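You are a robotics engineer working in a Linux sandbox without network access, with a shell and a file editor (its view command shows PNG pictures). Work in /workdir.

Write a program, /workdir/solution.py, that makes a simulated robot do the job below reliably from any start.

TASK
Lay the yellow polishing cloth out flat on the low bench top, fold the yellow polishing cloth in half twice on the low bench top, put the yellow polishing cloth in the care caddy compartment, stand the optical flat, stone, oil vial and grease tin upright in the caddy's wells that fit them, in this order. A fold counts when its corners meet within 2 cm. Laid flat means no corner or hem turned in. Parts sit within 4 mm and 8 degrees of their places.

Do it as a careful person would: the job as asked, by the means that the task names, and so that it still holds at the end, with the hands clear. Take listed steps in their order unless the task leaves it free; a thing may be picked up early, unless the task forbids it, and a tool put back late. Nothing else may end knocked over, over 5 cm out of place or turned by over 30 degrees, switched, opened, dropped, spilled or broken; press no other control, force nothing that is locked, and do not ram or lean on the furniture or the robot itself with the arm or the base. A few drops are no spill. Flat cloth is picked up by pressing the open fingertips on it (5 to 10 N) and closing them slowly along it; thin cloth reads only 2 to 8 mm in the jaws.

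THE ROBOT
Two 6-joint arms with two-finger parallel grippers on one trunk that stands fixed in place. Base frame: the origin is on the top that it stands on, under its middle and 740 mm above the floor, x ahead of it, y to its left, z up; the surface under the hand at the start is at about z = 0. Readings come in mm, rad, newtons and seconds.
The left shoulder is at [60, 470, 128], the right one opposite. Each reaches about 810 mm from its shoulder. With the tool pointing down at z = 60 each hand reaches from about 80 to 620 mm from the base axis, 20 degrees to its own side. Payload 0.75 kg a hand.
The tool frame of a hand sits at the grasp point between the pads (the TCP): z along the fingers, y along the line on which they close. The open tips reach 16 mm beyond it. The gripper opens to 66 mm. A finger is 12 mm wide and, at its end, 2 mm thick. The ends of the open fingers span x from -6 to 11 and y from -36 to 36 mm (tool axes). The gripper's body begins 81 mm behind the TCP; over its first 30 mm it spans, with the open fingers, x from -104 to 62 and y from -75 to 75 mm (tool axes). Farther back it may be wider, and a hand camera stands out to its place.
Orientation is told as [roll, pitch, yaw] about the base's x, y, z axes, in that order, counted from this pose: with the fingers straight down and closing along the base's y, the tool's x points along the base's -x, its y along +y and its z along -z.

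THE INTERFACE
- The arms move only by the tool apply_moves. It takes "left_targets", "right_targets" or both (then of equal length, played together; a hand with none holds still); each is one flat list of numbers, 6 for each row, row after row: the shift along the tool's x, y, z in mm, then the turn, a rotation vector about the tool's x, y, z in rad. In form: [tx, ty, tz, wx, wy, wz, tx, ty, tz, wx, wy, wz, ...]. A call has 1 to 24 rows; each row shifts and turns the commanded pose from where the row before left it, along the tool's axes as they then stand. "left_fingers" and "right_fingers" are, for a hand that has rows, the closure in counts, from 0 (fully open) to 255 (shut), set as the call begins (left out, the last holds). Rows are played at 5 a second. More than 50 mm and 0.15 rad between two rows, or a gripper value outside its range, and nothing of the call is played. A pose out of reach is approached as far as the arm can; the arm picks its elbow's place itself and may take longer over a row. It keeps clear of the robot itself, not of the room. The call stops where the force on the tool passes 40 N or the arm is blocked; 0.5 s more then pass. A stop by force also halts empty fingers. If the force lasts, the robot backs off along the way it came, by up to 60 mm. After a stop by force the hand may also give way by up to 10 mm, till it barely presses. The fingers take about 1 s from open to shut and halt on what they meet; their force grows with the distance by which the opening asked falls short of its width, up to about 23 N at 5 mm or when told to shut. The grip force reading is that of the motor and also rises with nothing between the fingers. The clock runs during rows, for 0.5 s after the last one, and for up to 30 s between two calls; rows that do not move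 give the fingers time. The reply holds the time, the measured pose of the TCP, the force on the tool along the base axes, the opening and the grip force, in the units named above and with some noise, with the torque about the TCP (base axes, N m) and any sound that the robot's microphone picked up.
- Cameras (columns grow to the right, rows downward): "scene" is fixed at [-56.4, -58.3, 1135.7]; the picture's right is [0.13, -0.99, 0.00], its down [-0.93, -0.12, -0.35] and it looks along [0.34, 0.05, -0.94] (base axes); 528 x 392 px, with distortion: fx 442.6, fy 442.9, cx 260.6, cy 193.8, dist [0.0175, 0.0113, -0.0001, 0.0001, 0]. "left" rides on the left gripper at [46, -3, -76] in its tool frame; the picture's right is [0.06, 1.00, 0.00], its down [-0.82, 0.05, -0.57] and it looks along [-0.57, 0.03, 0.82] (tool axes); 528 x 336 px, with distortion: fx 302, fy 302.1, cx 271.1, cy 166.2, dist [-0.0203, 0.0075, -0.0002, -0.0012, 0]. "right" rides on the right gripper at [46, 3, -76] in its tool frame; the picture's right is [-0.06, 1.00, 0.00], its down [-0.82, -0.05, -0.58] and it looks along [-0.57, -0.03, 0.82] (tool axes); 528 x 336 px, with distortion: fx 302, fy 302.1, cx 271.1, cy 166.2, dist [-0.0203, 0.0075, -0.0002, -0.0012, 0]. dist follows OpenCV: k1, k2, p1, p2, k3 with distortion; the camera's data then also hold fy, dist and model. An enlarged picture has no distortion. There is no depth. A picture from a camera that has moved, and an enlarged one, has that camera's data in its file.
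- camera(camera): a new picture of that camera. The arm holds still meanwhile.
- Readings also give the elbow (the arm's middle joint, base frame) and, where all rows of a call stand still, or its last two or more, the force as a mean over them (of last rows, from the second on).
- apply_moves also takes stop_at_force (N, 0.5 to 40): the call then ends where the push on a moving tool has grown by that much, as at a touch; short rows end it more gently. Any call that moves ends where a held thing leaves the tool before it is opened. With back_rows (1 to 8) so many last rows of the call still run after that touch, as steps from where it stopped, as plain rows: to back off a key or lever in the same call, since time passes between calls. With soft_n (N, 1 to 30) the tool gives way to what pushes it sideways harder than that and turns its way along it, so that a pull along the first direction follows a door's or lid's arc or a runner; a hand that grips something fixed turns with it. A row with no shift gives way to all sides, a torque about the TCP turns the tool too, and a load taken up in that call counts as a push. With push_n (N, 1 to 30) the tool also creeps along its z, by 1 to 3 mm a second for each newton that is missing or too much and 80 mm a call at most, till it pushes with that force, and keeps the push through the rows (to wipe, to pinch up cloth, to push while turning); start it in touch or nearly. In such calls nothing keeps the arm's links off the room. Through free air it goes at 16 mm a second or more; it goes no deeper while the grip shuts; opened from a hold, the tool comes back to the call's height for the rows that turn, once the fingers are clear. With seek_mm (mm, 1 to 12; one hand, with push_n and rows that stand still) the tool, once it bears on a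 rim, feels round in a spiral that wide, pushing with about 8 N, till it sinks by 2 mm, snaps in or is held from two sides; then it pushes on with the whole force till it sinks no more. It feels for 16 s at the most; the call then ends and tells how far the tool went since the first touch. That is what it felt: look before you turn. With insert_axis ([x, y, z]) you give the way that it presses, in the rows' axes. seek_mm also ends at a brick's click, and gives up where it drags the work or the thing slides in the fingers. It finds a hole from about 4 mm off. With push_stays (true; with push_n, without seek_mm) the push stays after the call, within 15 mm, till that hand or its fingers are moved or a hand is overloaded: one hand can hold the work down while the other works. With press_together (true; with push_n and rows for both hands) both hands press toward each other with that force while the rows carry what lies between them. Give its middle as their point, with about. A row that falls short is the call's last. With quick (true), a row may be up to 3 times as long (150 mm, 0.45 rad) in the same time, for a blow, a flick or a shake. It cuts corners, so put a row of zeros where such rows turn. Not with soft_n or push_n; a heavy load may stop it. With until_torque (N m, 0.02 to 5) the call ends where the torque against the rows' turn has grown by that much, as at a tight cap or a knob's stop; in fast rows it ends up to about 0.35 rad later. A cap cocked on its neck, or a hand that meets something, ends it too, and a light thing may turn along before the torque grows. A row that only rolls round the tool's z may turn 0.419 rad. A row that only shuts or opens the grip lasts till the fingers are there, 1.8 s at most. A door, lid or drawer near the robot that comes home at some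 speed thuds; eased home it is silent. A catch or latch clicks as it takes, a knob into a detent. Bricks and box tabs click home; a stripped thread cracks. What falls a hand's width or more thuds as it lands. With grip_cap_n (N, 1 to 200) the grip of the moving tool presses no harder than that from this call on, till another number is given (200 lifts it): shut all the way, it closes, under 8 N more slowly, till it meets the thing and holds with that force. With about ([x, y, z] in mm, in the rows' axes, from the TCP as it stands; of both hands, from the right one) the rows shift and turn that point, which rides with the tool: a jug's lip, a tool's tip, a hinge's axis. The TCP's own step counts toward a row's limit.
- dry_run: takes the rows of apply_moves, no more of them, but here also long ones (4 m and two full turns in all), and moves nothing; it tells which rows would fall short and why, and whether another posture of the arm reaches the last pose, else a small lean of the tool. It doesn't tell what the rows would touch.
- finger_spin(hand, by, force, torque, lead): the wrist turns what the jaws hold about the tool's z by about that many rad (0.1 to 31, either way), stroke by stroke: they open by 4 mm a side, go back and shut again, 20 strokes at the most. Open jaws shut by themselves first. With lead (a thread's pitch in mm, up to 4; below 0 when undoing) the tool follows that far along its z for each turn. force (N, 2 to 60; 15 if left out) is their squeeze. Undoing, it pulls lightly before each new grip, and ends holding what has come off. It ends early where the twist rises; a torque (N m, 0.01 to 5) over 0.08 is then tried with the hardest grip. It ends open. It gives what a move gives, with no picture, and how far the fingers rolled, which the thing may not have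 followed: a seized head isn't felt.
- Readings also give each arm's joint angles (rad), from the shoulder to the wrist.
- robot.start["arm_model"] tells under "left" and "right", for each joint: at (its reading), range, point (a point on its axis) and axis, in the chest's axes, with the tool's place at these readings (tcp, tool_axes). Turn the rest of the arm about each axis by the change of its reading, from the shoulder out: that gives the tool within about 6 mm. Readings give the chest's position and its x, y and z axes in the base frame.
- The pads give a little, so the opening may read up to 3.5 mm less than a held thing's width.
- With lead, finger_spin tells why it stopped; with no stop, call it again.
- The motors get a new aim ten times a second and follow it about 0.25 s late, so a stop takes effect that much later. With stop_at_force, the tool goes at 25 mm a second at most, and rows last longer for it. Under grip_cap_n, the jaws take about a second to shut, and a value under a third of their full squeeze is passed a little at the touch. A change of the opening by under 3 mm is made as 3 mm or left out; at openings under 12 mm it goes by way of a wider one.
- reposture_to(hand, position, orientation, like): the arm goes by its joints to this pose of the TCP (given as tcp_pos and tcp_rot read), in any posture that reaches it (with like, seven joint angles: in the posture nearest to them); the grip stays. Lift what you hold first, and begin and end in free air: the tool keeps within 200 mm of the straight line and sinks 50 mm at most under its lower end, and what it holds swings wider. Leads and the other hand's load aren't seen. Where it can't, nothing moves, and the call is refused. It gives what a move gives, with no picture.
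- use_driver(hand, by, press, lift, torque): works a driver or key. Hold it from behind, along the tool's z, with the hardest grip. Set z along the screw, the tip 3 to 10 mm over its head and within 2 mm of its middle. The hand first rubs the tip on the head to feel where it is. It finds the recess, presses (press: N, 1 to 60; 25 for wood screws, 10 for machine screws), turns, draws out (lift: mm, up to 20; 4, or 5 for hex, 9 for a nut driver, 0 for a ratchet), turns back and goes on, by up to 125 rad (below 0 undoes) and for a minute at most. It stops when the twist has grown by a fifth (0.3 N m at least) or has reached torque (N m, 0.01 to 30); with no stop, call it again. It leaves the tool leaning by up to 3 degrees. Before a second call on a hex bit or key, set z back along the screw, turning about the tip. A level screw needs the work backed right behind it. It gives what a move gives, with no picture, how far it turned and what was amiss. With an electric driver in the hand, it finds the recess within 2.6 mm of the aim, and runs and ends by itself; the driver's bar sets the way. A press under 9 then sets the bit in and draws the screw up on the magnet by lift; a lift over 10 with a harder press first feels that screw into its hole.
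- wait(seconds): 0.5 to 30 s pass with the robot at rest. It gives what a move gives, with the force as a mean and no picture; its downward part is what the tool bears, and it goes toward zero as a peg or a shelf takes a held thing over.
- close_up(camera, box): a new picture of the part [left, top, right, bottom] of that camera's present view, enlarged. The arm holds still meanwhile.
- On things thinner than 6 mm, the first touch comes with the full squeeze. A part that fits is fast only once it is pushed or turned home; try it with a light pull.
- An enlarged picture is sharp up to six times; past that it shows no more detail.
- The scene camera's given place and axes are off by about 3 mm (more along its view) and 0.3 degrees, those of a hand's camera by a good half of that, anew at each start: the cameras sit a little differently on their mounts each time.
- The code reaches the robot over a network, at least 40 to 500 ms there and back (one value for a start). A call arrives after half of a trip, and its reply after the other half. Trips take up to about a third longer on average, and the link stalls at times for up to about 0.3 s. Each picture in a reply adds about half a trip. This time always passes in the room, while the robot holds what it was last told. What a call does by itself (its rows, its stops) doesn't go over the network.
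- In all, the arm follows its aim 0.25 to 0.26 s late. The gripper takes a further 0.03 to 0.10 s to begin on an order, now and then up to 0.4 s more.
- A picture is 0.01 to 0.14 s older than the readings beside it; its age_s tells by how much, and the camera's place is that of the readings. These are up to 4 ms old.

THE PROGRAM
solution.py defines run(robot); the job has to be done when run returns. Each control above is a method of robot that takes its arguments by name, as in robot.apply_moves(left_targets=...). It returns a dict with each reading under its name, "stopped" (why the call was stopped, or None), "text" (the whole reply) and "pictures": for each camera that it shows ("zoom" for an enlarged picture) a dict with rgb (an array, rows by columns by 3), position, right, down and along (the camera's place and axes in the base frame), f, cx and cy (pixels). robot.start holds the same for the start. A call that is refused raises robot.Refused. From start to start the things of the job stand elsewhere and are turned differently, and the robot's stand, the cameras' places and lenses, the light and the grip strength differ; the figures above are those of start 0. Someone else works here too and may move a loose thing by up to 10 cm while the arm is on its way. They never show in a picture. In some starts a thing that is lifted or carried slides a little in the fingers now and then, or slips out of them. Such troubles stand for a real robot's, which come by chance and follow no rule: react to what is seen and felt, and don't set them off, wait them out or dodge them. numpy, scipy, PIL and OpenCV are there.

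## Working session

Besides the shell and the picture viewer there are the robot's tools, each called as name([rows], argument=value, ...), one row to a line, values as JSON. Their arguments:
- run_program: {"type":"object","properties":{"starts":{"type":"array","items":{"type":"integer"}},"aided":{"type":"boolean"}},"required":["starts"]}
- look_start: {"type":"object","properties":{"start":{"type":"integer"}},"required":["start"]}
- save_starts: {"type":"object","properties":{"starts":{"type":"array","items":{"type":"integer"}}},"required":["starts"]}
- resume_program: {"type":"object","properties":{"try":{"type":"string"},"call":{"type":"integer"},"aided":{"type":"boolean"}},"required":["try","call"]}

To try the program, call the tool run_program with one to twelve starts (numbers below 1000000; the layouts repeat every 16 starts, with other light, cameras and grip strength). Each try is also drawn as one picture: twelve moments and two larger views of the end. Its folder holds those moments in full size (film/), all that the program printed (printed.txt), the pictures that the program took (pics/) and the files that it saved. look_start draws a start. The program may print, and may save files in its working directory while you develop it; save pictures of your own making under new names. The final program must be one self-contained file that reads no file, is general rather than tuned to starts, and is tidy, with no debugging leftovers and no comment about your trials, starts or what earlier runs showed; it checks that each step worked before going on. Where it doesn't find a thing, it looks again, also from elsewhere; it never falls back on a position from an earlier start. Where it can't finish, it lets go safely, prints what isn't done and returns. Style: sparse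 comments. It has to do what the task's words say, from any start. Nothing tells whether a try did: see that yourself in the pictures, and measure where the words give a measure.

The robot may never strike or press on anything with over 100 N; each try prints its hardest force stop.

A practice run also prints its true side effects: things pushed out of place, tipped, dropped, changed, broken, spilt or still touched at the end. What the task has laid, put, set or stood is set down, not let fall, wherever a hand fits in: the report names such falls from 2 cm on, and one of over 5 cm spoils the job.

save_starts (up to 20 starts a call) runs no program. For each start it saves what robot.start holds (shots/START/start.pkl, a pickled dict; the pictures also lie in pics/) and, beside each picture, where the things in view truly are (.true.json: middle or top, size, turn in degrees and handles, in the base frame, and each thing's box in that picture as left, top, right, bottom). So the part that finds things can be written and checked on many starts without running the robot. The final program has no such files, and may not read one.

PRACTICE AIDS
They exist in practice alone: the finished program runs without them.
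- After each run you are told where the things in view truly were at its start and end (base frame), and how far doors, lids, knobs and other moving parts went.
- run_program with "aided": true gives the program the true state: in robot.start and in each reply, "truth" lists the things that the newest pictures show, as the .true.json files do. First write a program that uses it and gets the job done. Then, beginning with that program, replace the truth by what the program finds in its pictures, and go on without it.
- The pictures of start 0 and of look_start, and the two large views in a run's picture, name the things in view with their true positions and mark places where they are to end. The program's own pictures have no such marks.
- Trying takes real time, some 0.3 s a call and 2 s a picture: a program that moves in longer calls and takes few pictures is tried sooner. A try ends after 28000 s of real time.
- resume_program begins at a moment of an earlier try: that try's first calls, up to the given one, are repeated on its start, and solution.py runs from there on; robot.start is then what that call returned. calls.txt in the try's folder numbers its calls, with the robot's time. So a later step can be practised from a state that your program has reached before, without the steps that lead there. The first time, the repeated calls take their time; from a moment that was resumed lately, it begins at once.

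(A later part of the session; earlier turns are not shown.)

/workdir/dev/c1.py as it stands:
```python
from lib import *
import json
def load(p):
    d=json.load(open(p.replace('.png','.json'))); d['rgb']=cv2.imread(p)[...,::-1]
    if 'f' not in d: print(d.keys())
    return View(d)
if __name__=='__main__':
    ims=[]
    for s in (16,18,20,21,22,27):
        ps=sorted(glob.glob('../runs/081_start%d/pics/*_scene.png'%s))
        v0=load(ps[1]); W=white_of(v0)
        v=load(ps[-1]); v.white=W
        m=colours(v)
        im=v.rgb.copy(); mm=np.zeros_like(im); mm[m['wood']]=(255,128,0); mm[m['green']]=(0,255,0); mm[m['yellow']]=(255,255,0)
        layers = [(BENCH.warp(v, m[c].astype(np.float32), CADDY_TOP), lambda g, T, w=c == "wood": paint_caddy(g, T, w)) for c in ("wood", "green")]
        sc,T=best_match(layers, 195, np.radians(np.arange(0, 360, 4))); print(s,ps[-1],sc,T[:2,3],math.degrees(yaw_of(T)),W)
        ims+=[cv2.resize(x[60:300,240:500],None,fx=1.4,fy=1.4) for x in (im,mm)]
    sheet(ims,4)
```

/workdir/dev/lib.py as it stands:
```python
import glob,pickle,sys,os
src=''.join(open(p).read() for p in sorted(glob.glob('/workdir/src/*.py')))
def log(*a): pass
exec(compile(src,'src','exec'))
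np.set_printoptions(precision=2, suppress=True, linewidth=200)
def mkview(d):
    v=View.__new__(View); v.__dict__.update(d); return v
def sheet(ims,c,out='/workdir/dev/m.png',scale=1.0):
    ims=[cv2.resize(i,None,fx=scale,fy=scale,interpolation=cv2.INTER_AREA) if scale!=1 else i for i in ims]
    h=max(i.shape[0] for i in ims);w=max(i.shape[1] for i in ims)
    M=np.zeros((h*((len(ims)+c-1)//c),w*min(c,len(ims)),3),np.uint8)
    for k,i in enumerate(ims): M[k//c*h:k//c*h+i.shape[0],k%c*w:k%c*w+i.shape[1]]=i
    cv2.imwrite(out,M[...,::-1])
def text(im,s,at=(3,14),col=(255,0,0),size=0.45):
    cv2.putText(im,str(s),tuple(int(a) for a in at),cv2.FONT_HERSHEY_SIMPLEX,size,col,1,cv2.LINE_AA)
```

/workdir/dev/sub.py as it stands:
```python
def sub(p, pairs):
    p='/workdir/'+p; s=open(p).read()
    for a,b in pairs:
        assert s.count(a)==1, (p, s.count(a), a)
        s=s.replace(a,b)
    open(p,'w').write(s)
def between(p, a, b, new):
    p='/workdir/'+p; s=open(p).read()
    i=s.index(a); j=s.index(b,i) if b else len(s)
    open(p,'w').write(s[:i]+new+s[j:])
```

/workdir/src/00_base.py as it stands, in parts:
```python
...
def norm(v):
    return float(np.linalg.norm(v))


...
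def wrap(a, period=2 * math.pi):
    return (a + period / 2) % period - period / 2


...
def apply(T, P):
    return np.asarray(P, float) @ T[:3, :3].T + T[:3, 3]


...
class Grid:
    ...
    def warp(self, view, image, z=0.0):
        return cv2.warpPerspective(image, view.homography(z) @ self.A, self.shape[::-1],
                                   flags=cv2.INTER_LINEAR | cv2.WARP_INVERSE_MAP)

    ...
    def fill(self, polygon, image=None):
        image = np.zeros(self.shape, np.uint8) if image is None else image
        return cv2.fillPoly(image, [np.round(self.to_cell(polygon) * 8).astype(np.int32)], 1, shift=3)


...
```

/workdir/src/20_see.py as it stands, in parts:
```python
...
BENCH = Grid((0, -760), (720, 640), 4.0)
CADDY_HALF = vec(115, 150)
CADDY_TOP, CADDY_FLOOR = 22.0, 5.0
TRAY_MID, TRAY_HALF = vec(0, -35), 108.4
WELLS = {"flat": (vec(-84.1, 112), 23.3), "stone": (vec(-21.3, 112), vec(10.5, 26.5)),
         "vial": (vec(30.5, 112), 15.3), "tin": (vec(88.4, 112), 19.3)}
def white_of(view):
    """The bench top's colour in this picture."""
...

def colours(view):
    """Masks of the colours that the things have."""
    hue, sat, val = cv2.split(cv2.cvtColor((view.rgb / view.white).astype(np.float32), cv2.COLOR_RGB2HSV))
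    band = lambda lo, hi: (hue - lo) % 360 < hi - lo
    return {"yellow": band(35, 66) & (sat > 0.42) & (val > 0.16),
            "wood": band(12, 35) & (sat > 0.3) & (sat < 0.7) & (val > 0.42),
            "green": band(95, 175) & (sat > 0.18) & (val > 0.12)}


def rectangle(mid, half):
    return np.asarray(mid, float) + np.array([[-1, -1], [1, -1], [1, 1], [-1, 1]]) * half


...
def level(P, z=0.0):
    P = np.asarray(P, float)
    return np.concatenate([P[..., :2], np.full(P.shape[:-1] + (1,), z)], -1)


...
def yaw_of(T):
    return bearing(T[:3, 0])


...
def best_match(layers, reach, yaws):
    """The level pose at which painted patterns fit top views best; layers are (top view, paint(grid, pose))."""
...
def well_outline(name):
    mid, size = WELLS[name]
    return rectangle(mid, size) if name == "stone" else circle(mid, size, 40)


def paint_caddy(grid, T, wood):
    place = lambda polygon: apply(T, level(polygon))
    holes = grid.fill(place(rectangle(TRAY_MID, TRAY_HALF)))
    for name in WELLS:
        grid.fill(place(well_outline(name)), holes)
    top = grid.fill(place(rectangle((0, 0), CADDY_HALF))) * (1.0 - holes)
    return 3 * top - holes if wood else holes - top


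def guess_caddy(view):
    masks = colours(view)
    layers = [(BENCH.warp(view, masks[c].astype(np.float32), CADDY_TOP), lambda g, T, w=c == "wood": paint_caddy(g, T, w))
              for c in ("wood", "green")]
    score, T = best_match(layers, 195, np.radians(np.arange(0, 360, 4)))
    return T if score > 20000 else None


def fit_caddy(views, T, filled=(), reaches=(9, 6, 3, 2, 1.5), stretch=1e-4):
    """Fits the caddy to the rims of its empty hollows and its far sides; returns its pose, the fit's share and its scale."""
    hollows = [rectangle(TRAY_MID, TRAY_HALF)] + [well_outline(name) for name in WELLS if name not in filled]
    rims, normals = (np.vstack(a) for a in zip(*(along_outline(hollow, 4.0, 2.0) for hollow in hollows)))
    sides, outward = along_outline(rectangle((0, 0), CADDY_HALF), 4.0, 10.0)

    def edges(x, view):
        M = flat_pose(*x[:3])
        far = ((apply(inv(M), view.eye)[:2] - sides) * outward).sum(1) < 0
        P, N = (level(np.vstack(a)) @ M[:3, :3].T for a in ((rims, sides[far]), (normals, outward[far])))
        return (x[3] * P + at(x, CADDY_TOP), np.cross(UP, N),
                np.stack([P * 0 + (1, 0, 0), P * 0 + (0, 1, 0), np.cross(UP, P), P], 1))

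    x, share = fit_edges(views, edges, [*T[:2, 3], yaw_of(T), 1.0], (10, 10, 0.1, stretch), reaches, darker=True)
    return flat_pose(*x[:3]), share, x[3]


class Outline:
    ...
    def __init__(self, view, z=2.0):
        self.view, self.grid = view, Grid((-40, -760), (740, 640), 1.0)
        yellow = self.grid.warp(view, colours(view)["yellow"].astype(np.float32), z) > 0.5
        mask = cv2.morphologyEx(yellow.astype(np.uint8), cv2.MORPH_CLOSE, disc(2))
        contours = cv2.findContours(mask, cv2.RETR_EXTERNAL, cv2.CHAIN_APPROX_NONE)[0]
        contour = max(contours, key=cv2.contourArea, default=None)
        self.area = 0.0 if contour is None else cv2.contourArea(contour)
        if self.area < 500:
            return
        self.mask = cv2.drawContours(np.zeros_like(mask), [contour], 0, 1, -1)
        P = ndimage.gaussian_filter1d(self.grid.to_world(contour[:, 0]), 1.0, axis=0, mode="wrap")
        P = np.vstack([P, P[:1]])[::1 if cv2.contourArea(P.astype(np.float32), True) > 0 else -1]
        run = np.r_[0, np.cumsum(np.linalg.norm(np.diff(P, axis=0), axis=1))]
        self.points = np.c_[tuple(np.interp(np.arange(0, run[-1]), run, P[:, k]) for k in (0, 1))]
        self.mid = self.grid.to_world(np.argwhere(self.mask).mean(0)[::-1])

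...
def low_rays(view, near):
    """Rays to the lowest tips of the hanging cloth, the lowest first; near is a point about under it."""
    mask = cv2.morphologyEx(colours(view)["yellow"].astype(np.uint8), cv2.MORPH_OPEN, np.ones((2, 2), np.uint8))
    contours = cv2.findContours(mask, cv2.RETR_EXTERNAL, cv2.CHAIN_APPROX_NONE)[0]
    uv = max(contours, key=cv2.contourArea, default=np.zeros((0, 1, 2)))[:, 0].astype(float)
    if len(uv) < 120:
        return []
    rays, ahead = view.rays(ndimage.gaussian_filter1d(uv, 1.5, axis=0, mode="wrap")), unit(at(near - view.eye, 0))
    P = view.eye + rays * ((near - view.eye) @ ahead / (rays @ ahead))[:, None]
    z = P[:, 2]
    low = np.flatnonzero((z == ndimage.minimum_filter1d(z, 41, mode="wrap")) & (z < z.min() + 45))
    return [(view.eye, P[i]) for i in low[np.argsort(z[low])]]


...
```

View /workdir/dev/m.png

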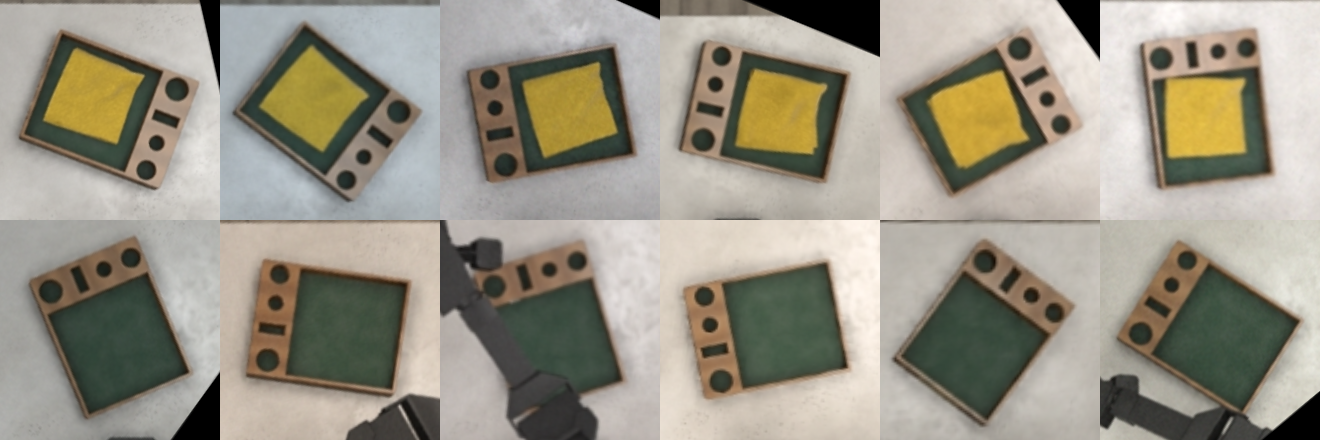

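```bash
cd /workdir/dev; cat > ed.py <<'E'
from sub import *
between('src/20_see.py','def colours(view):','def rectangle(','''def hsv_of(view):
    return cv2.split(cv2.cvtColor((view.rgb / view.white).astype(np.float32), cv2.COLOR_RGB2HSV))


def yellow_in(view):
    hue, sat, val = hsv_of(view)
    return (hue >= 35) & (hue < 66) & (sat > 0.42) & (val > 0.16)


''')
between('src/20_see.py','def paint_caddy(','def fit_caddy(','''def paint_caddy(grid, T, wood):
    place = lambda polygon: apply(T, level(polygon))
    holes = grid.fill(place(rectangle(TRAY_MID, TRAY_HALF)))
    wells = sum(grid.fill(place(well_outline(name))) for name in WELLS)
    top = grid.fill(place(rectangle((0, 0), CADDY_HALF))) - 1.0 * holes - wells
    around = grid.fill(place(rectangle((0, 0), CADDY_HALF + 16))) - top - holes - wells
    return 2 * top - 0.4 * holes - 2 * wells if wood else holes + 2 * wells - top - around


def guess_caddy(view):
    hue, sat, val = hsv_of(view)
    wood = ((hue > 8) & (hue < 35) & (val > 0.5)) * np.clip((sat - 0.05) / 0.1, 0, 1)
    lining = np.maximum(((hue > 66) & (hue < 190) & (val < 0.65)) * np.clip((sat - 0.04) / 0.08, 0, 1), yellow_in(view))
    layers = [(BENCH.warp(view, image.astype(np.float32), CADDY_TOP), lambda g, T, w=image is wood: paint_caddy(g, T, w))
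              for image in (wood, lining)]
    score, T = best_match(layers, 215, np.radians(np.arange(0, 360, 4)))
    return T if score > 30000 else None


''')
sub('src/20_see.py',[('colours(view)["yellow"].astype(np.float32)','yellow_in(view).astype(np.float32)'),('colours(view)["yellow"].astype(np.uint8)','yellow_in(view).astype(np.uint8)')])
E
python3 ed.py; grep -n "colours(" ../src/*.py; cat sub.py; cat > c3.py <<'E'
from c1 import *
import time
import lib
res={}
_bm=best_match
def spy(layers,reach,yaws):
    r=_bm(layers,reach,yaws); y=yaw_of(r[1])
    r2=_bm(layers,reach,[y+k*math.pi/2+d for k in (1,2,3) for d in (-0.07,0,0.07)])
    res['s']=(r[0],r2[0]); return r
lib.best_match=spy
for s in (16,18,19,20,21,22,23,25,27,28,29,30):
    ps=sorted(glob.glob('../runs/081_start%d/pics/*_scene.png'%s))
    v0=load(ps[1]); W=white_of(v0)
    t=pickle.load(open('../runs/081_start%d/c00.pkl'%s,'rb'))[2]['caddy']
    out=[]
    for p in ps[1:2]+ps[8::len(ps)//7]+ps[-1:]:
        v=load(p); v.white=W; t0=time.time(); T=lib.guess_caddy(v)
        out.append('%d/%d'%(res['s'][0]/1000,res['s'][1]/1000)+('' if T is None else '(%d,%d)'%(norm(T[:2,3]-t['centre'][:2]),math.degrees(wrap(yaw_of(T)-math.radians(t['yaw']))))))
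    print(s,*out,round(time.time()-t0,1))
E
python3 c3.py
```

```text
def sub(p, pairs):
    p='/workdir/'+p; s=open(p).read()
    for a,b in pairs:
        assert s.count(a)==1, (p, s.count(a), a)
        s=s.replace(a,b)
    open(p,'w').write(s)
def between(p, a, b, new):
    p='/workdir/'+p; s=open(p).read()
    i=s.index(a); j=s.index(b,i) if b else len(s)
    open(p,'w').write(s[:i]+new+s[j:])
16 77/53(315,0) 75/53(1,0) 75/53(1,0) 75/53(1,0) 74/52(1,0) 75/52(1,0) 74/52(1,0) 74/52(1,0) 74/52(1,0) 0.7
18 68/52(269,0) 71/51(4,0) 71/51(4,0) 71/51(4,0) 70/50(4,0) 70/50(4,0) 70/50(4,0) 70/51(4,0) 70/50(4,0) 0.6
19 76/53(242,-2) 73/52(10,0) 73/52(10,0) 73/52(10,0) 73/52(10,0) 73/52(10,0) 73/52(10,0) 73/52(10,0) 72/52(10,0) 0.7
20 74/51(320,0) 71/51(8,0) 71/51(8,0) 70/50(8,0) 70/49(8,0) 70/50(8,0) 70/49(8,0) 70/50(8,0) 70/50(8,0) 0.7
21 75/54(206,0) 72/54(7,0) 64/44(7,0) 66/47(7,0) 71/53(7,0) 71/53(7,0) 71/53(7,0) 71/53(7,0) 71/53(7,0) 0.8
22 70/51(217,-1) 69/52(1,-1) 69/51(1,-1) 67/50(1,-1) 67/50(1,-1) 67/50(1,-1) 66/50(1,-1) 67/50(1,-1) 67/50(1,-1) 0.7
23 81/57(226,0) 78/55(4,0) 78/55(4,0) 79/55(4,0) 78/55(4,0) 77/54(4,0) 79/55(4,0) 78/55(4,0) 79/55(4,0) 0.7
25 74/55(241,0) 75/52(5,0) 44/35(5,0) 75/52(5,0) 69/48(5,0) 40/31(5,0) 68/47(5,0) 68/47(5,0) 75/52(5,0) 0.7
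27 73/53(199,0) 72/53(1,0) 63/43(1,0) 72/53(1,0) 72/53(1,0) 70/52(1,0) 70/52(1,0) 68/52(1,0) 67/52(203,0) 0.7
28 73/52(151,0) 74/51(3,0) 66/50(3,0) 73/51(3,0) 74/51(3,0) 73/51(3,0) 67/50(3,0) 73/51(3,0) 73/51(3,0) 0.6
29 74/53(367,-1) 71/52(11,-1) 71/51(11,-1) 71/51(11,-1) 71/51(11,-1) 71/51(11,-1) 71/52(11,-1) 71/51(11,-1) 0.7
30 64/44(265,0) 74/52(4,0) 74/52(4,0) 51/36(4,0) 74/52(4,0) 73/51(4,0) 71/51(4,0) 69/51(4,0) 67/51(261,-3) 0.7
```

```bash
cd /workdir; sed -i 's/return T if score > 30000 else None/return T if score > 40000 else None/' src/20_see.py; for s in 16 18 19 20 21 22 23 25 27 28 29 30; do echo "== $s"; grep -E '^ (FOLD|STRIP|FOLDED|STOWED)|^   (left|laid) ' runs/081_start$s/log.txt | cut -c1-170; done
```

```text
== 16
 FOLD flat e 2.5 z [7. 8. 1. 4.] call 273
   laid L2-L1 (1,4,11) L3-L4 (9,3,0) L1 (372,112,1) L4 (366,-203,1) (236,98,3) (235,-188,10)
   left L2-L1 (2,4,10) L3-L4 (9,3,0) L1 (372,112,1) L4 (365,-203,1) (201,718,232) (235,-188,10)
 STRIP 1 est 2.6 corner [143.2  14.2]
 FOLDED 1 est 19.3 true 18.8 rel L4: (-11,9,-5) (-10,15,-3) (-8,17,-1) [164. 164.] call 304 t 666.8
 FOLD flat e 12.5 z [2. 1. 1. 4.] call 455
   laid L2-L1 (8,10,1) L3-L4 (7,6,1) L1 (368,105,1) L4 (363,-207,1) (234,94,5) (235,-188,11)
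   left L2-L1 (8,10,1) L3-L4 (7,6,1) L1 (369,104,1) L4 (362,-208,1) (201,719,232) (234,-188,12)
 STRIP 2 est 1.6 corner [145.1  15.9]
 FOLDED 2 est 11.3 true 12.2 rel L4: (-11,-1,-7) (-4,9,-5) (-7,3,-4) [162. 163.] call 486 t 1084.3
 STOWED 2 est 8.7 true 6.7 rel L4: (1,0,-8) (1,7,-6) (-2,2,-5) [159. 163.] call 511 t 1139.6
== 18
 FOLD flat e 1.5 z [1. 1. 1. 3.] call 307
   laid L2-L1 (1,1,2) L3-L4 (7,0,2) L1 (377,113,2) L4 (373,-203,1) (235,99,4) (236,-187,15)
   left L2-L1 (1,1,2) L3-L4 (7,1,2) L1 (378,113,2) L4 (372,-204,1) (201,718,234) (235,-187,15)
 STRIP 1 est 2.9 corner [142.5  15.1]
 FOLDED 1 est 15.3 true 15.5 rel L4: (-8,9,-4) (-7,11,-2) (-4,15,0) [164. 164.] call 338 t 675.5
 STOWED 1 est 14.0 true 13.0 rel L4: (-1,10,-5) (-2,11,-4) (-2,13,-1) [160. 162.] call 363 t 724.6
== 19
 FOLD flat e 14.3 z [ 1.  7. 15.  5.] call 330
   laid L2-L1 (4,5,4) L3-L4 (-5,7,18) L1 (374,113,4) L4 (372,-201,1) (237,96,5) (236,-186,17)
   left L2-L1 (5,4,4) L3-L4 (-5,6,18) L1 (375,113,4) L4 (371,-201,1) (202,719,233) (235,-186,16)
 STRIP 1 est 4.7 corner [143.   16.3]
 FOLDED 1 est 21.6 true 20.0 rel L4: (-15,11,-6) (-12,16,-2) (-3,0,-9) [166. 163.] call 362 t 735.9
 FOLD flat e 2.3 z [1. 9. 1. 1.] call 551
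   laid L2-L1 (2,3,9) L3-L4 (12,1,0) L1 (372,116,1) L4 (368,-199,7) (234,97,4) (236,-188,15)
   left L2-L1 (3,4,9) L3-L4 (12,1,0) L1 (372,115,1) L4 (368,-199,7) (201,720,233) (235,-188,16)
 STRIP 2 est 4.3 corner [141.5  17. ]
 FOLDED 2 est 17.2 true 18.7 rel L4: (-8,12,-3) (-5,18,2) (-3,18,4) [161. 163.] call 582 t 1216.9
 STOWED 2 est 23.1 true 23.3 rel L4: (-7,22,-5) (-5,22,2) (-3,23,4) [164. 161.] call 606 t 1269.8
 FOLD flat e 18.2 z [ 1.  3. 17.  1.] call 719
   laid L2-L1 (6,6,5) L3-L4 (0,11,18) L1 (372,116,5) L4 (373,-200,1) (235,96,5) (236,-185,11)
   left L2-L1 (7,5,4) L3-L4 (0,10,18) L1 (372,116,5) L4 (372,-200,1) (201,719,232) (235,-185,11)
 STRIP 3 est 3.2 corner [140.9  21.3]
 FOLDED 3 est 10.4 true 11.0 rel L4: (-11,1,-7) (-6,8,-4) (-4,0,-5) [162. 163.] call 751 t 1569.7
 STOWED 3 est 3.8 true 8.1 rel L4: (-3,6,-8) (-2,8,-6) (-2,4,-5) [161. 162.] call 776 t 1624.1
== 20
 FOLD flat e 2.9 z [1. 2. 1. 7.] call 206
   laid L2-L1 (4,1,2) L3-L4 (8,1,3) L1 (376,112,1) L4 (372,-206,1) (233,100,5) (237,-187,13)
   left L2-L1 (4,1,2) L3-L4 (7,1,3) L1 (377,111,1) L4 (372,-206,1) (202,718,229) (237,-188,13)
 STRIP 1 est 2.5 corner [144.1  15.5]
 FOLDED 1 est 11.6 true 16.6 rel L4: (-14,9,-10) (-12,11,-8) (-1,13,-7) [169. 164.] call 237 t 451.6
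 STOWED 1 est 13.7 true 16.1 rel L4: (-9,13,-10) (-10,13,-8) (1,13,-7) [166. 161.] call 261 t 502.2
== 21
 FOLD flat e 6.2 z [ 1. 12.  2.  7.] call 342
   laid L2-L1 (6,1,9) L3-L4 (10,8,5) L1 (377,108,4) L4 (365,-209,1) (235,96,7) (234,-187,18)
   left L2-L1 (6,0,9) L3-L4 (9,8,5) L1 (377,108,4) L4 (365,-209,1) (201,719,232) (234,-188,18)
 STRIP 1 est 3.3 corner [142.4  12.2]
 FOLDED 1 est 18.7 true 17.5 rel L4: (-14,10,-10) (-9,15,-3) (-7,15,1) [163. 164.] call 373 t 677.2
 FOLD flat e 16.2 z [1. 5. 1. 2.] call 548
   laid L2-L1 (3,12,2) L3-L4 (-2,16,2) L1 (375,110,2) L4 (368,-206,1) (236,99,7) (236,-187,17)
   left L2-L1 (3,11,3) L3-L4 (-2,16,2) L1 (377,108,3) L4 (366,-207,1) (201,718,230) (235,-188,17)
 STRIP 2 est 2.9 corner [139.5  16. ]
 FOLDED 2 est 15.8 true 15.0 rel L4: (-12,-3,-16) (-12,9,-14) (-6,-1,-4) [161. 166.] call 579 t 1080.0
 STOWED 2 est 16.9 true 12.8 rel L4: (-3,0,-19) (-6,11,-19) (-4,-1,-4) [164. 167.] call 603 t 1125.3
== 22
 FOLD flat e 9.0 z [2. 1. 1. 1.] call 197
   laid L2-L1 (5,4,1) L3-L4 (5,2,0) L1 (372,80,1) L4 (370,-234,3) (233,70,3) (237,-217,12)
   left L2-L1 (5,5,1) L3-L4 (5,3,0) L1 (373,79,1) L4 (369,-235,3) (200,718,231) (236,-217,12)
 STRIP 1 est 3.4 corner [145.1  14.6]
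 FOLDED 1 est 7.3 true 7.2 rel L4: (-6,-4,-4) (-3,1,-2) (-2,1,-1) [161. 160.] call 229 t 365.9
 STOWED 1 est 4.2 true 4.0 rel L4: (0,0,-5) (0,3,-3) (0,4,-2) [162. 163.] call 252 t 407.0
== 23
 FOLD flat e 5.1 z [5. 7. 2. 3.] call 289
   laid L2-L1 (6,3,8) L3-L4 (3,4,2) L1 (367,115,1) L4 (367,-203,1) (233,99,7) (238,-188,16)
   left L2-L1 (6,3,8) L3-L4 (3,4,2) L1 (368,114,1) L4 (366,-203,1) (201,719,232) (236,-189,16)
 STRIP 1 est 1.4 corner [143.6  15.1]
 FOLDED 1 est 21.6 true 23.3 rel L4: (-20,12,-6) (-14,16,-3) (-8,3,-2) [170. 162.] call 320 t 601.2
 FOLD flat e 9.5 z [8. 1. 1. 1.] call 462
   laid L2-L1 (0,8,0) L3-L4 (11,11,-1) L1 (369,114,1) L4 (365,-202,4) (236,101,6) (237,-183,18)
   left L2-L1 (-1,7,0) L3-L4 (11,10,-1) L1 (371,113,1) L4 (364,-202,4) (203,719,235) (236,-184,19)
 STRIP 2 est 9.1 corner [139.5  16.8]
 FOLDED 2 est 20.2 true 19.7 rel L4: (-13,-2,-4) (-17,10,-4) (-5,-1,0) [161. 170.] call 493 t 978.3
   laid L2-L1 (0,-309,12) L3-L4 (5,-313,22) L1 (321,113,3) L4 (261,122,1) (428,98,11) (425,-187,7)
 FOLD flat e 7.9 z [1. 7. 2. 7.] call 726
   laid L2-L1 (5,-7,7) L3-L4 (-12,-6,5) L1 (368,113,8) L4 (364,-202,2) (234,99,5) (236,-188,15)
   left L2-L1 (5,-8,7) L3-L4 (-11,-6,5) L1 (369,113,8) L4 (363,-202,2) (202,717,230) (235,-188,15)
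 STRIP 3 est 10.4 corner [143.9   5.4]
 FOLDED 3 est 26.6 true 29.1 rel L4: (-4,-3,-8) (-2,-5,-3) (-15,21,-8) [162. 172.] call 758 t 1554.3
== 25
 FOLD flat e -11.5 z [2. 1. 1. 4.] call 437
   laid L2-L1 (15,-14,0) L3-L4 (2,-5,1) L1 (355,121,1) L4 (362,-198,1) (235,98,8) (238,-188,15)
   left L2-L1 (15,-14,0) L3-L4 (1,-6,0) L1 (357,118,1) L4 (361,-199,1) (202,717,230) (237,-188,15)
 STRIP 1 est 33.5 corner [146.6  10.6]
 FOLD flat e 2.7 z [9. 1. 1. 7.] call 563
   laid L2-L1 (6,-1,2) L3-L4 (7,-1,1) L1 (367,116,1) L4 (369,-199,1) (234,101,5) (236,-187,12)
   left L2-L1 (6,-2,3) L3-L4 (8,-1,1) L1 (368,116,1) L4 (368,-199,1) (201,718,230) (236,-187,12)
 STRIP 2 est 9.8 corner [146.9  15.8]
 FOLDED 2 est 18.3 true 19.2 rel L4: (-8,2,-7) (-4,5,-7) (-3,19,-3) [163. 165.] call 594 t 1074.9
 FOLD flat e -1.4 z [4. 1. 1. 1.] call 758
   laid L2-L1 (6,-4,0) L3-L4 (7,-1,0) L1 (367,113,2) L4 (369,-202,1) (234,100,5) (235,-189,11)
   left L2-L1 (6,-3,0) L3-L4 (8,-1,0) L1 (368,112,2) L4 (368,-203,1) (201,717,230) (235,-190,11)
 STRIP 3 est 17.4 corner [148.7  11.9]
 FOLDED 3 est 17.1 true 19.8 rel L4: (-13,15,-11) (-7,12,-11) (-4,17,1) [162. 162.] call 789 t 1454.0
== 27
 FOLD flat e 15.0 z [ 5.  6. 17.  1.] call 311
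   laid L2-L1 (6,2,3) L3-L4 (-5,10,17) L1 (366,115,7) L4 (367,-202,1) (234,101,5) (237,-187,15)
   left L2-L1 (6,3,3) L3-L4 (-5,10,17) L1 (366,114,7) L4 (367,-202,1) (202,719,236) (236,-188,15)
 STRIP 1 est 3.6 corner [143.2  14.6]
 FOLDED 1 est 3.8 true 9.2 rel L4: (-9,-2,-4) (-6,3,-2) (-4,0,-2) [161. 162.] call 343 t 728.4
 STOWED 1 est 9.5 true 5.8 rel L4: (-2,4,-3) (-3,5,-1) (-3,3,0) [161. 158.] call 367 t 781.0
== 28
 FOLD flat e 4.5 z [1. 1. 1. 1.] call 206
   laid L2-L1 (7,6,2) L3-L4 (7,4,0) L1 (370,110,1) L4 (370,-206,1) (235,102,4) (238,-189,14)
   left L2-L1 (7,6,2) L3-L4 (8,3,0) L1 (370,110,1) L4 (369,-206,1) (200,717,231) (238,-190,15)
 STRIP 1 est 2.2 corner [142.   15.9]
 FOLDED 1 est 19.2 true 17.5 rel L4: (-11,-3,-2) (-5,4,0) (-15,9,3) [163. 160.] call 237 t 464.7
 FOLD flat e 10.0 z [2. 1. 3. 2.] call 374
   laid L2-L1 (3,12,1) L3-L4 (6,8,3) L1 (374,94,1) L4 (355,-220,1) (236,95,6) (236,-185,10)
   left L2-L1 (3,12,1) L3-L4 (5,8,3) L1 (374,94,1) L4 (355,-220,1) (202,718,236) (235,-185,10)
 STRIP 2 est 3.1 corner [142.1  13.2]
 FOLDED 2 est 29.7 true 44.9 rel L4: (12,-34,-7) (13,-22,-7) (-12,4,-7) [167. 174.] call 405 t 817.1
 FOLD flat e -7.6 z [1. 3. 1. 9.] call 583
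   laid L2-L1 (7,-1,1) L3-L4 (15,-17,0) L1 (370,107,1) L4 (349,-192,1) (235,101,4) (237,-188,13)
   left L2-L1 (7,-2,2) L3-L4 (14,-17,0) L1 (371,107,1) L4 (349,-192,1) (201,717,230) (237,-189,13)
 STRIP 3 est 1.9 corner [142.7   5.8]
 FOLDED 3 est 20.0 true 36.0 rel L4: (-2,17,-11) (3,19,-9) (1,36,-6) [164. 170.] call 614 t 1265.8
== 29
 FOLD flat e 6.4 z [ 1.  1. 11.  1.] call 214
   laid L2-L1 (5,4,2) L3-L4 (2,7,10) L1 (376,107,1) L4 (371,-212,1) (235,99,6) (236,-188,16)
   left L2-L1 (4,4,2) L3-L4 (3,7,10) L1 (377,106,1) L4 (370,-212,1) (200,719,231) (236,-188,17)
 STRIP 1 est 3.5 corner [145.   14.6]
 FOLDED 1 est 13.0 true 16.1 rel L4: (-9,-11,-3) (-7,-6,-2) (-11,5,1) [163. 161.] call 245 t 529.4
 FOLD flat e 9.0 z [1. 1. 1. 1.] call 431
   laid L2-L1 (5,1,2) L3-L4 (7,4,1) L1 (376,108,4) L4 (373,-209,4) (234,98,5) (237,-188,11)
   left L2-L1 (6,2,2) L3-L4 (7,4,0) L1 (376,107,4) L4 (372,-210,5) (200,718,230) (236,-188,11)
 STRIP 2 est 2.5 corner [145.5  15.3]
 FOLDED 2 est 18.0 true 18.4 rel L4: (-15,10,-4) (-12,14,-3) (-5,15,-2) [168. 164.] call 462 t 1009.2
== 30
 FOLD flat e 7.4 z [1. 1. 1. 1.] call 210
   laid L2-L1 (4,4,2) L3-L4 (10,4,1) L1 (374,116,1) L4 (366,-202,1) (235,100,2) (237,-186,16)
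   left L2-L1 (5,5,2) L3-L4 (10,3,1) L1 (377,114,1) L4 (365,-202,1) (201,718,231) (237,-186,16)
 STRIP 1 est 4.1 corner [147.8  15.5]
 FOLDED 1 est 12.5 true 14.6 rel L4: (-4,6,-5) (1,12,-3) (-4,14,2) [158. 165.] call 241 t 415.1
 STOWED 1 est 15.7 true 15.8 rel L4: (1,13,-5) (2,14,-3) (-3,16,1) [165. 163.] call 266 t 461.1
```

```bash
cd /workdir; for s in 16 18 19 20 21 22 23 25 27 28 29 30; do echo "== $s"; grep -E '^ (FOLD|STRIP|FOLDED|STOWED| tauten|  quad|comb|smooth|pair|lift|turn)' runs/081_start$s/log.txt | grep -B4 -A2 'FOLD flat' | grep -v 'STRIP\|^--\|pair\|lift' | cut -c1-110; done
```

```text
== 16
 smooth
   quad [309.7 311.6 309.9 312.8] [3.3 1.6 5.6 0.5] [ 8.3 -2.7]
  tauten 11.8 13.5
   quad [312.6 313.5 311.1 310.8] [0.6 0.6 3.5 0.1] [ 3.7 -0.8]
 FOLD flat e 2.5 z [7. 8. 1. 4.] call 273
 FOLDED 1 est 19.3 true 18.8 rel L4: (-11,9,-5) (-10,15,-3) (-8,17,-1) [164. 164.] call 304 t 666.8
   quad [312.4 308.6 305.2 314.3] [2.5 2.  1.7 5.9] [4.5 3.7]
  tauten 6.9 7.7
   quad [310.5 312.4 307.9 308.6] [1.5 2.1 1.5 3.1] [2.6 6.4]
 FOLD flat e 12.5 z [2. 1. 1. 4.] call 455
 FOLDED 2 est 11.3 true 12.2 rel L4: (-11,-1,-7) (-4,9,-5) (-7,3,-4) [162. 163.] call 486 t 1084.3
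== 18
   quad [312.6 314.5 314.5 313.3] [4.4 1.7 4.2 2. ] [  8.3 -10.3]
  tauten 12.8 12.5
   quad [312.9 313.6 314.1 314.8] [2.5 0.4 2.3 1.4] [ 3.6 -6. ]
 FOLD flat e 1.5 z [1. 1. 1. 3.] call 307
 FOLDED 1 est 15.3 true 15.5 rel L4: (-8,9,-4) (-7,11,-2) (-4,15,0) [164. 164.] call 338 t 675.5
== 19
 comb 1
   quad [303.5 315.6 313.8 310. ] [1.8 8.9 5.  1.8] [14.5 -8. ]
  tauten 17.8 17.6
   quad [305.1 314.1 307.2 303.4] [1.3 7.8 2.5 1.1] [8.6 7.2]
 FOLD flat e 14.3 z [ 1.  7. 15.  5.] call 330
 FOLDED 1 est 21.6 true 20.0 rel L4: (-15,11,-6) (-12,16,-2) (-3,0,-9) [166. 163.] call 362 t 735.9
 comb 0
   quad [312.2 305.5 309.1 315.2] [4.5 1.4 1.5 2.1] [ 17.3 -10.1]
  tauten 20.2 21.0
   quad [310.4 310.7 311.9 311.3] [2.3 1.2 1.9 0.4] [5.2 0.3]
 FOLD flat e 2.3 z [1. 9. 1. 1.] call 551
 FOLDED 2 est 17.2 true 18.7 rel L4: (-8,12,-3) (-5,18,2) (-3,18,4) [161. 163.] call 582 t 1216.9
   quad [310.4 311.5 306.9 313.4] [2.1 7.5 1.3 6.8] [10.1 -3.2]
  tauten 13.1 12.8
   quad [307.9 312.3 309.2 306.3] [0.4 5.7 0.6 6.7] [5.1 6.6]
 FOLD flat e 18.2 z [ 1.  3. 17.  1.] call 719
 FOLDED 3 est 10.4 true 11.0 rel L4: (-11,1,-7) (-6,8,-4) (-4,0,-5) [162. 163.] call 751 t 1569.7
== 20
 smooth
   quad [312.2 306.1 308.7 313.3] [3.3 1.5 4.6 5.3] [ 18.8 -10.3]
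  tauten 21.0 20.2
   quad [311.5 314.4 312.5 311.7] [0.8 0.6 1.4 0.9] [ 4.6 -3.2]
 FOLD flat e 2.9 z [1. 2. 1. 7.] call 206
 FOLDED 1 est 11.6 true 16.6 rel L4: (-14,9,-10) (-12,11,-8) (-1,13,-7) [169. 164.] call 237 t 451.6
== 21
 comb 2
   quad [308.7 314.3 312.9 313.3] [2.1 5.3 6.9 4.9] [ 8.8 -6.9]
  tauten 12.3 12.9
   quad [308.1 314.2 316.  310.8] [0.8 4.1 4.1 2.7] [ 4.3 -2.1]
 FOLD flat e 6.2 z [ 1. 12.  2.  7.] call 342
 FOLDED 1 est 18.7 true 17.5 rel L4: (-14,10,-10) (-9,15,-3) (-7,15,1) [163. 164.] call 373 t 677.2
 comb 1
   quad [303.3 308.  316.2 311.8] [2.3 7.1 5.5 4.2] [3.5 5.7]
  tauten 5.4 5.8
   quad [302.6 313.2 315.3 309.6] [2.  6.8 4.4 3.2] [1.4 6.9]
 FOLD flat e 16.2 z [1. 5. 1. 2.] call 548
 FOLDED 2 est 15.8 true 15.0 rel L4: (-12,-3,-16) (-12,9,-14) (-6,-1,-4) [161. 166.] call 579 t 1080.0
== 22
 smooth
   quad [314.9 298.4 303.9 314.5] [4.9 7.8 3.1 5.7] [20.2 -5.5]
  tauten 19.4 19.2
   quad [310.4 312.2 308.9 309.8] [2.2 4.9 1.2 2.2] [5.8 1.7]
 FOLD flat e 9.0 z [2. 1. 1. 1.] call 197
 FOLDED 1 est 7.3 true 7.2 rel L4: (-6,-4,-4) (-3,1,-2) (-2,1,-1) [161. 160.] call 229 t 365.9
== 23
   quad [314.7 317.  308.3 311. ] [5.6 2.1 1.2 1.2] [ 2.  -1.2]
  tauten 5.5 5.3
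   quad [315.2 316.4 311.4 311.3] [3.6 1.8 1.1 2.1] [ 1.2 -2.7]
 FOLD flat e 5.1 z [5. 7. 2. 3.] call 289
 FOLDED 1 est 21.6 true 23.3 rel L4: (-20,12,-6) (-14,16,-3) (-8,3,-2) [170. 162.] call 320 t 601.2
 smooth
   quad [311.3 310.  311.9 310.8] [1.6 3.  6.1 2.5] [ 8.8 -3.1]
  tauten 12.3 12.5
   quad [310.1 311.6 310.1 307.3] [1.1 2.2 5.1 2.1] [5.2 4. ]
 FOLD flat e 9.5 z [8. 1. 1. 1.] call 462
 FOLDED 2 est 20.2 true 19.7 rel L4: (-13,-2,-4) (-17,10,-4) (-5,-1,0) [161. 170.] call 493 t 978.3
 comb 3
   quad [307.4 315.8 314.1 314.1] [0.4 4.6 1.1 5.9] [ 11.5 -11. ]
  tauten 15.0 15.2
   quad [308.7 315.8 311.9 309.7] [0.1 3.8 0.8 2.9] [ 5.4 -1.2]
 FOLD flat e 7.9 z [1. 7. 2. 7.] call 726
 FOLDED 3 est 26.6 true 29.1 rel L4: (-4,-3,-8) (-2,-5,-3) (-15,21,-8) [162. 172.] call 758 t 1554.3
== 25
 comb 2
   quad [307.8 315.  311.4 310.2] [ 8.5  8.9 12.5  1.6] [13.  -7.7]
  tauten 16.5 17.2
   quad [313.8 315.4 312.5 312.3] [ 3.7  7.2 11.8  0.2] [ 5.2 -6.7]
 FOLD flat e -11.5 z [2. 1. 1. 4.] call 437
   quad [148.6 323.1 155.8 314.3] [ 0.7  6.6 16.2  0.5] [91.2 87.9]
 comb 3
   quad [301.  310.2 315.4 309.6] [7.2 4.4 0.8 8.5] [21.1 -9.7]
  tauten 21.9 22.2
   quad [304.3 315.9 314.2 310.5] [3.8 2.7 1.6 4.5] [ 7.2 -2.1]
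 FOLD flat e 2.7 z [9. 1. 1. 7.] call 563
 FOLDED 2 est 18.3 true 19.2 rel L4: (-8,2,-7) (-4,5,-7) (-3,19,-3) [163. 165.] call 594 t 1074.9
   quad [314.5 313.9 306.5 310.5] [2.2 2.2 6.3 0.5] [ 9.2 -4.5]
  tauten 12.7 12.7
   quad [315.  316.2 310.7 311.7] [1.6 1.2 5.  0.9] [ 2.4 -3.5]
 FOLD flat e -1.4 z [4. 1. 1. 1.] call 758
 FOLDED 3 est 17.1 true 19.8 rel L4: (-13,15,-11) (-7,12,-11) (-4,17,1) [162. 162.] call 789 t 1454.0
== 27
 smooth
   quad [314.9 313.7 305.9 312.8] [1.4 9.5 4.5 6.4] [ 7.3 -4. ]
  tauten 10.8 10.6
   quad [316.1 314.6 303.1 312. ] [2.6 8.9 1.5 4.7] [3.5 1.1]
 FOLD flat e 15.0 z [ 5.  6. 17.  1.] call 311
 FOLDED 1 est 3.8 true 9.2 rel L4: (-9,-2,-4) (-6,3,-2) (-4,0,-2) [161. 162.] call 343 t 728.4
== 28
   quad [314.7 314.  308.9 317.2] [3.6 2.8 5.8 3.9] [ 2.3 -4.3]
  tauten 6.8 6.3
   quad [313.7 315.7 312.2 314.7] [2.7 2.2 4.4 3.2] [ 0.5 -3.5]
 FOLD flat e 4.5 z [1. 1. 1. 1.] call 206
 FOLDED 1 est 19.2 true 17.5 rel L4: (-11,-3,-2) (-5,4,0) (-15,9,3) [163. 160.] call 237 t 464.7
 smooth
   quad [306.1 311.2 307.7 308.5] [0.3 3.  4.8 0.8] [10.   3.1]
  tauten 10.0 9.9
   quad [305.7 314.8 305.5 307.2] [1.9 2.3 0.7 0.8] [7.5 5.9]
 FOLD flat e 10.0 z [2. 1. 3. 2.] call 374
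 FOLDED 2 est 29.7 true 44.9 rel L4: (12,-34,-7) (13,-22,-7) (-12,4,-7) [167. 174.] call 405 t 817.1
 comb 0
   quad [311.  312.6 307.  315.2] [10.9  1.9  1.9  0.2] [ 8.5 -4.2]
  tauten 12.0 12.9
   quad [311.4 314.9 307.9 312.7] [9.7 1.6 1.2 0.6] [ 4.8 -1.1]
 FOLD flat e -7.6 z [1. 3. 1. 9.] call 583
 FOLDED 3 est 20.0 true 36.0 rel L4: (-2,17,-11) (3,19,-9) (1,36,-6) [164. 170.] call 614 t 1265.8
== 29
   quad [312.  316.4 313.8 314. ] [4.1 2.8 6.  0.3] [ 3.8 -6.6]
  tauten 8.7 8.9
   quad [312.7 315.9 315.7 313.6] [0.3 2.6 3.  1.1] [ 1.8 -6. ]
 FOLD flat e 6.4 z [ 1.  1. 11.  1.] call 214
 FOLDED 1 est 13.0 true 16.1 rel L4: (-9,-11,-3) (-7,-6,-2) (-11,5,1) [163. 161.] call 245 t 529.4
 comb 1
   quad [313.9 312.5 308.1 310.9] [2.1 9.  5.1 4.7] [ 15.5 -10.8]
  tauten 19.0 19.2
   quad [314.6 311.6 310.8 311.3] [1.1 6.6 1.6 2.3] [ 6.1 -3.5]
 FOLD flat e 9.0 z [1. 1. 1. 1.] call 431
 FOLDED 2 est 18.0 true 18.4 rel L4: (-15,10,-4) (-12,14,-3) (-5,15,-2) [168. 164.] call 462 t 1009.2
== 30
 smooth
   quad [316.6 313.3 307.4 312.8] [0.6 4.7 2.1 1.4] [ 11.4 -10. ]
  tauten 14.9 15.7
   quad [309.5 313.6 307.9 309. ] [0.6 2.4 0.4 0.6] [7.4 1.1]
 FOLD flat e 7.4 z [1. 1. 1. 1.] call 210
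 FOLDED 1 est 12.5 true 14.6 rel L4: (-4,6,-5) (1,12,-3) (-4,14,2) [158. 165.] call 241 t 415.1
```

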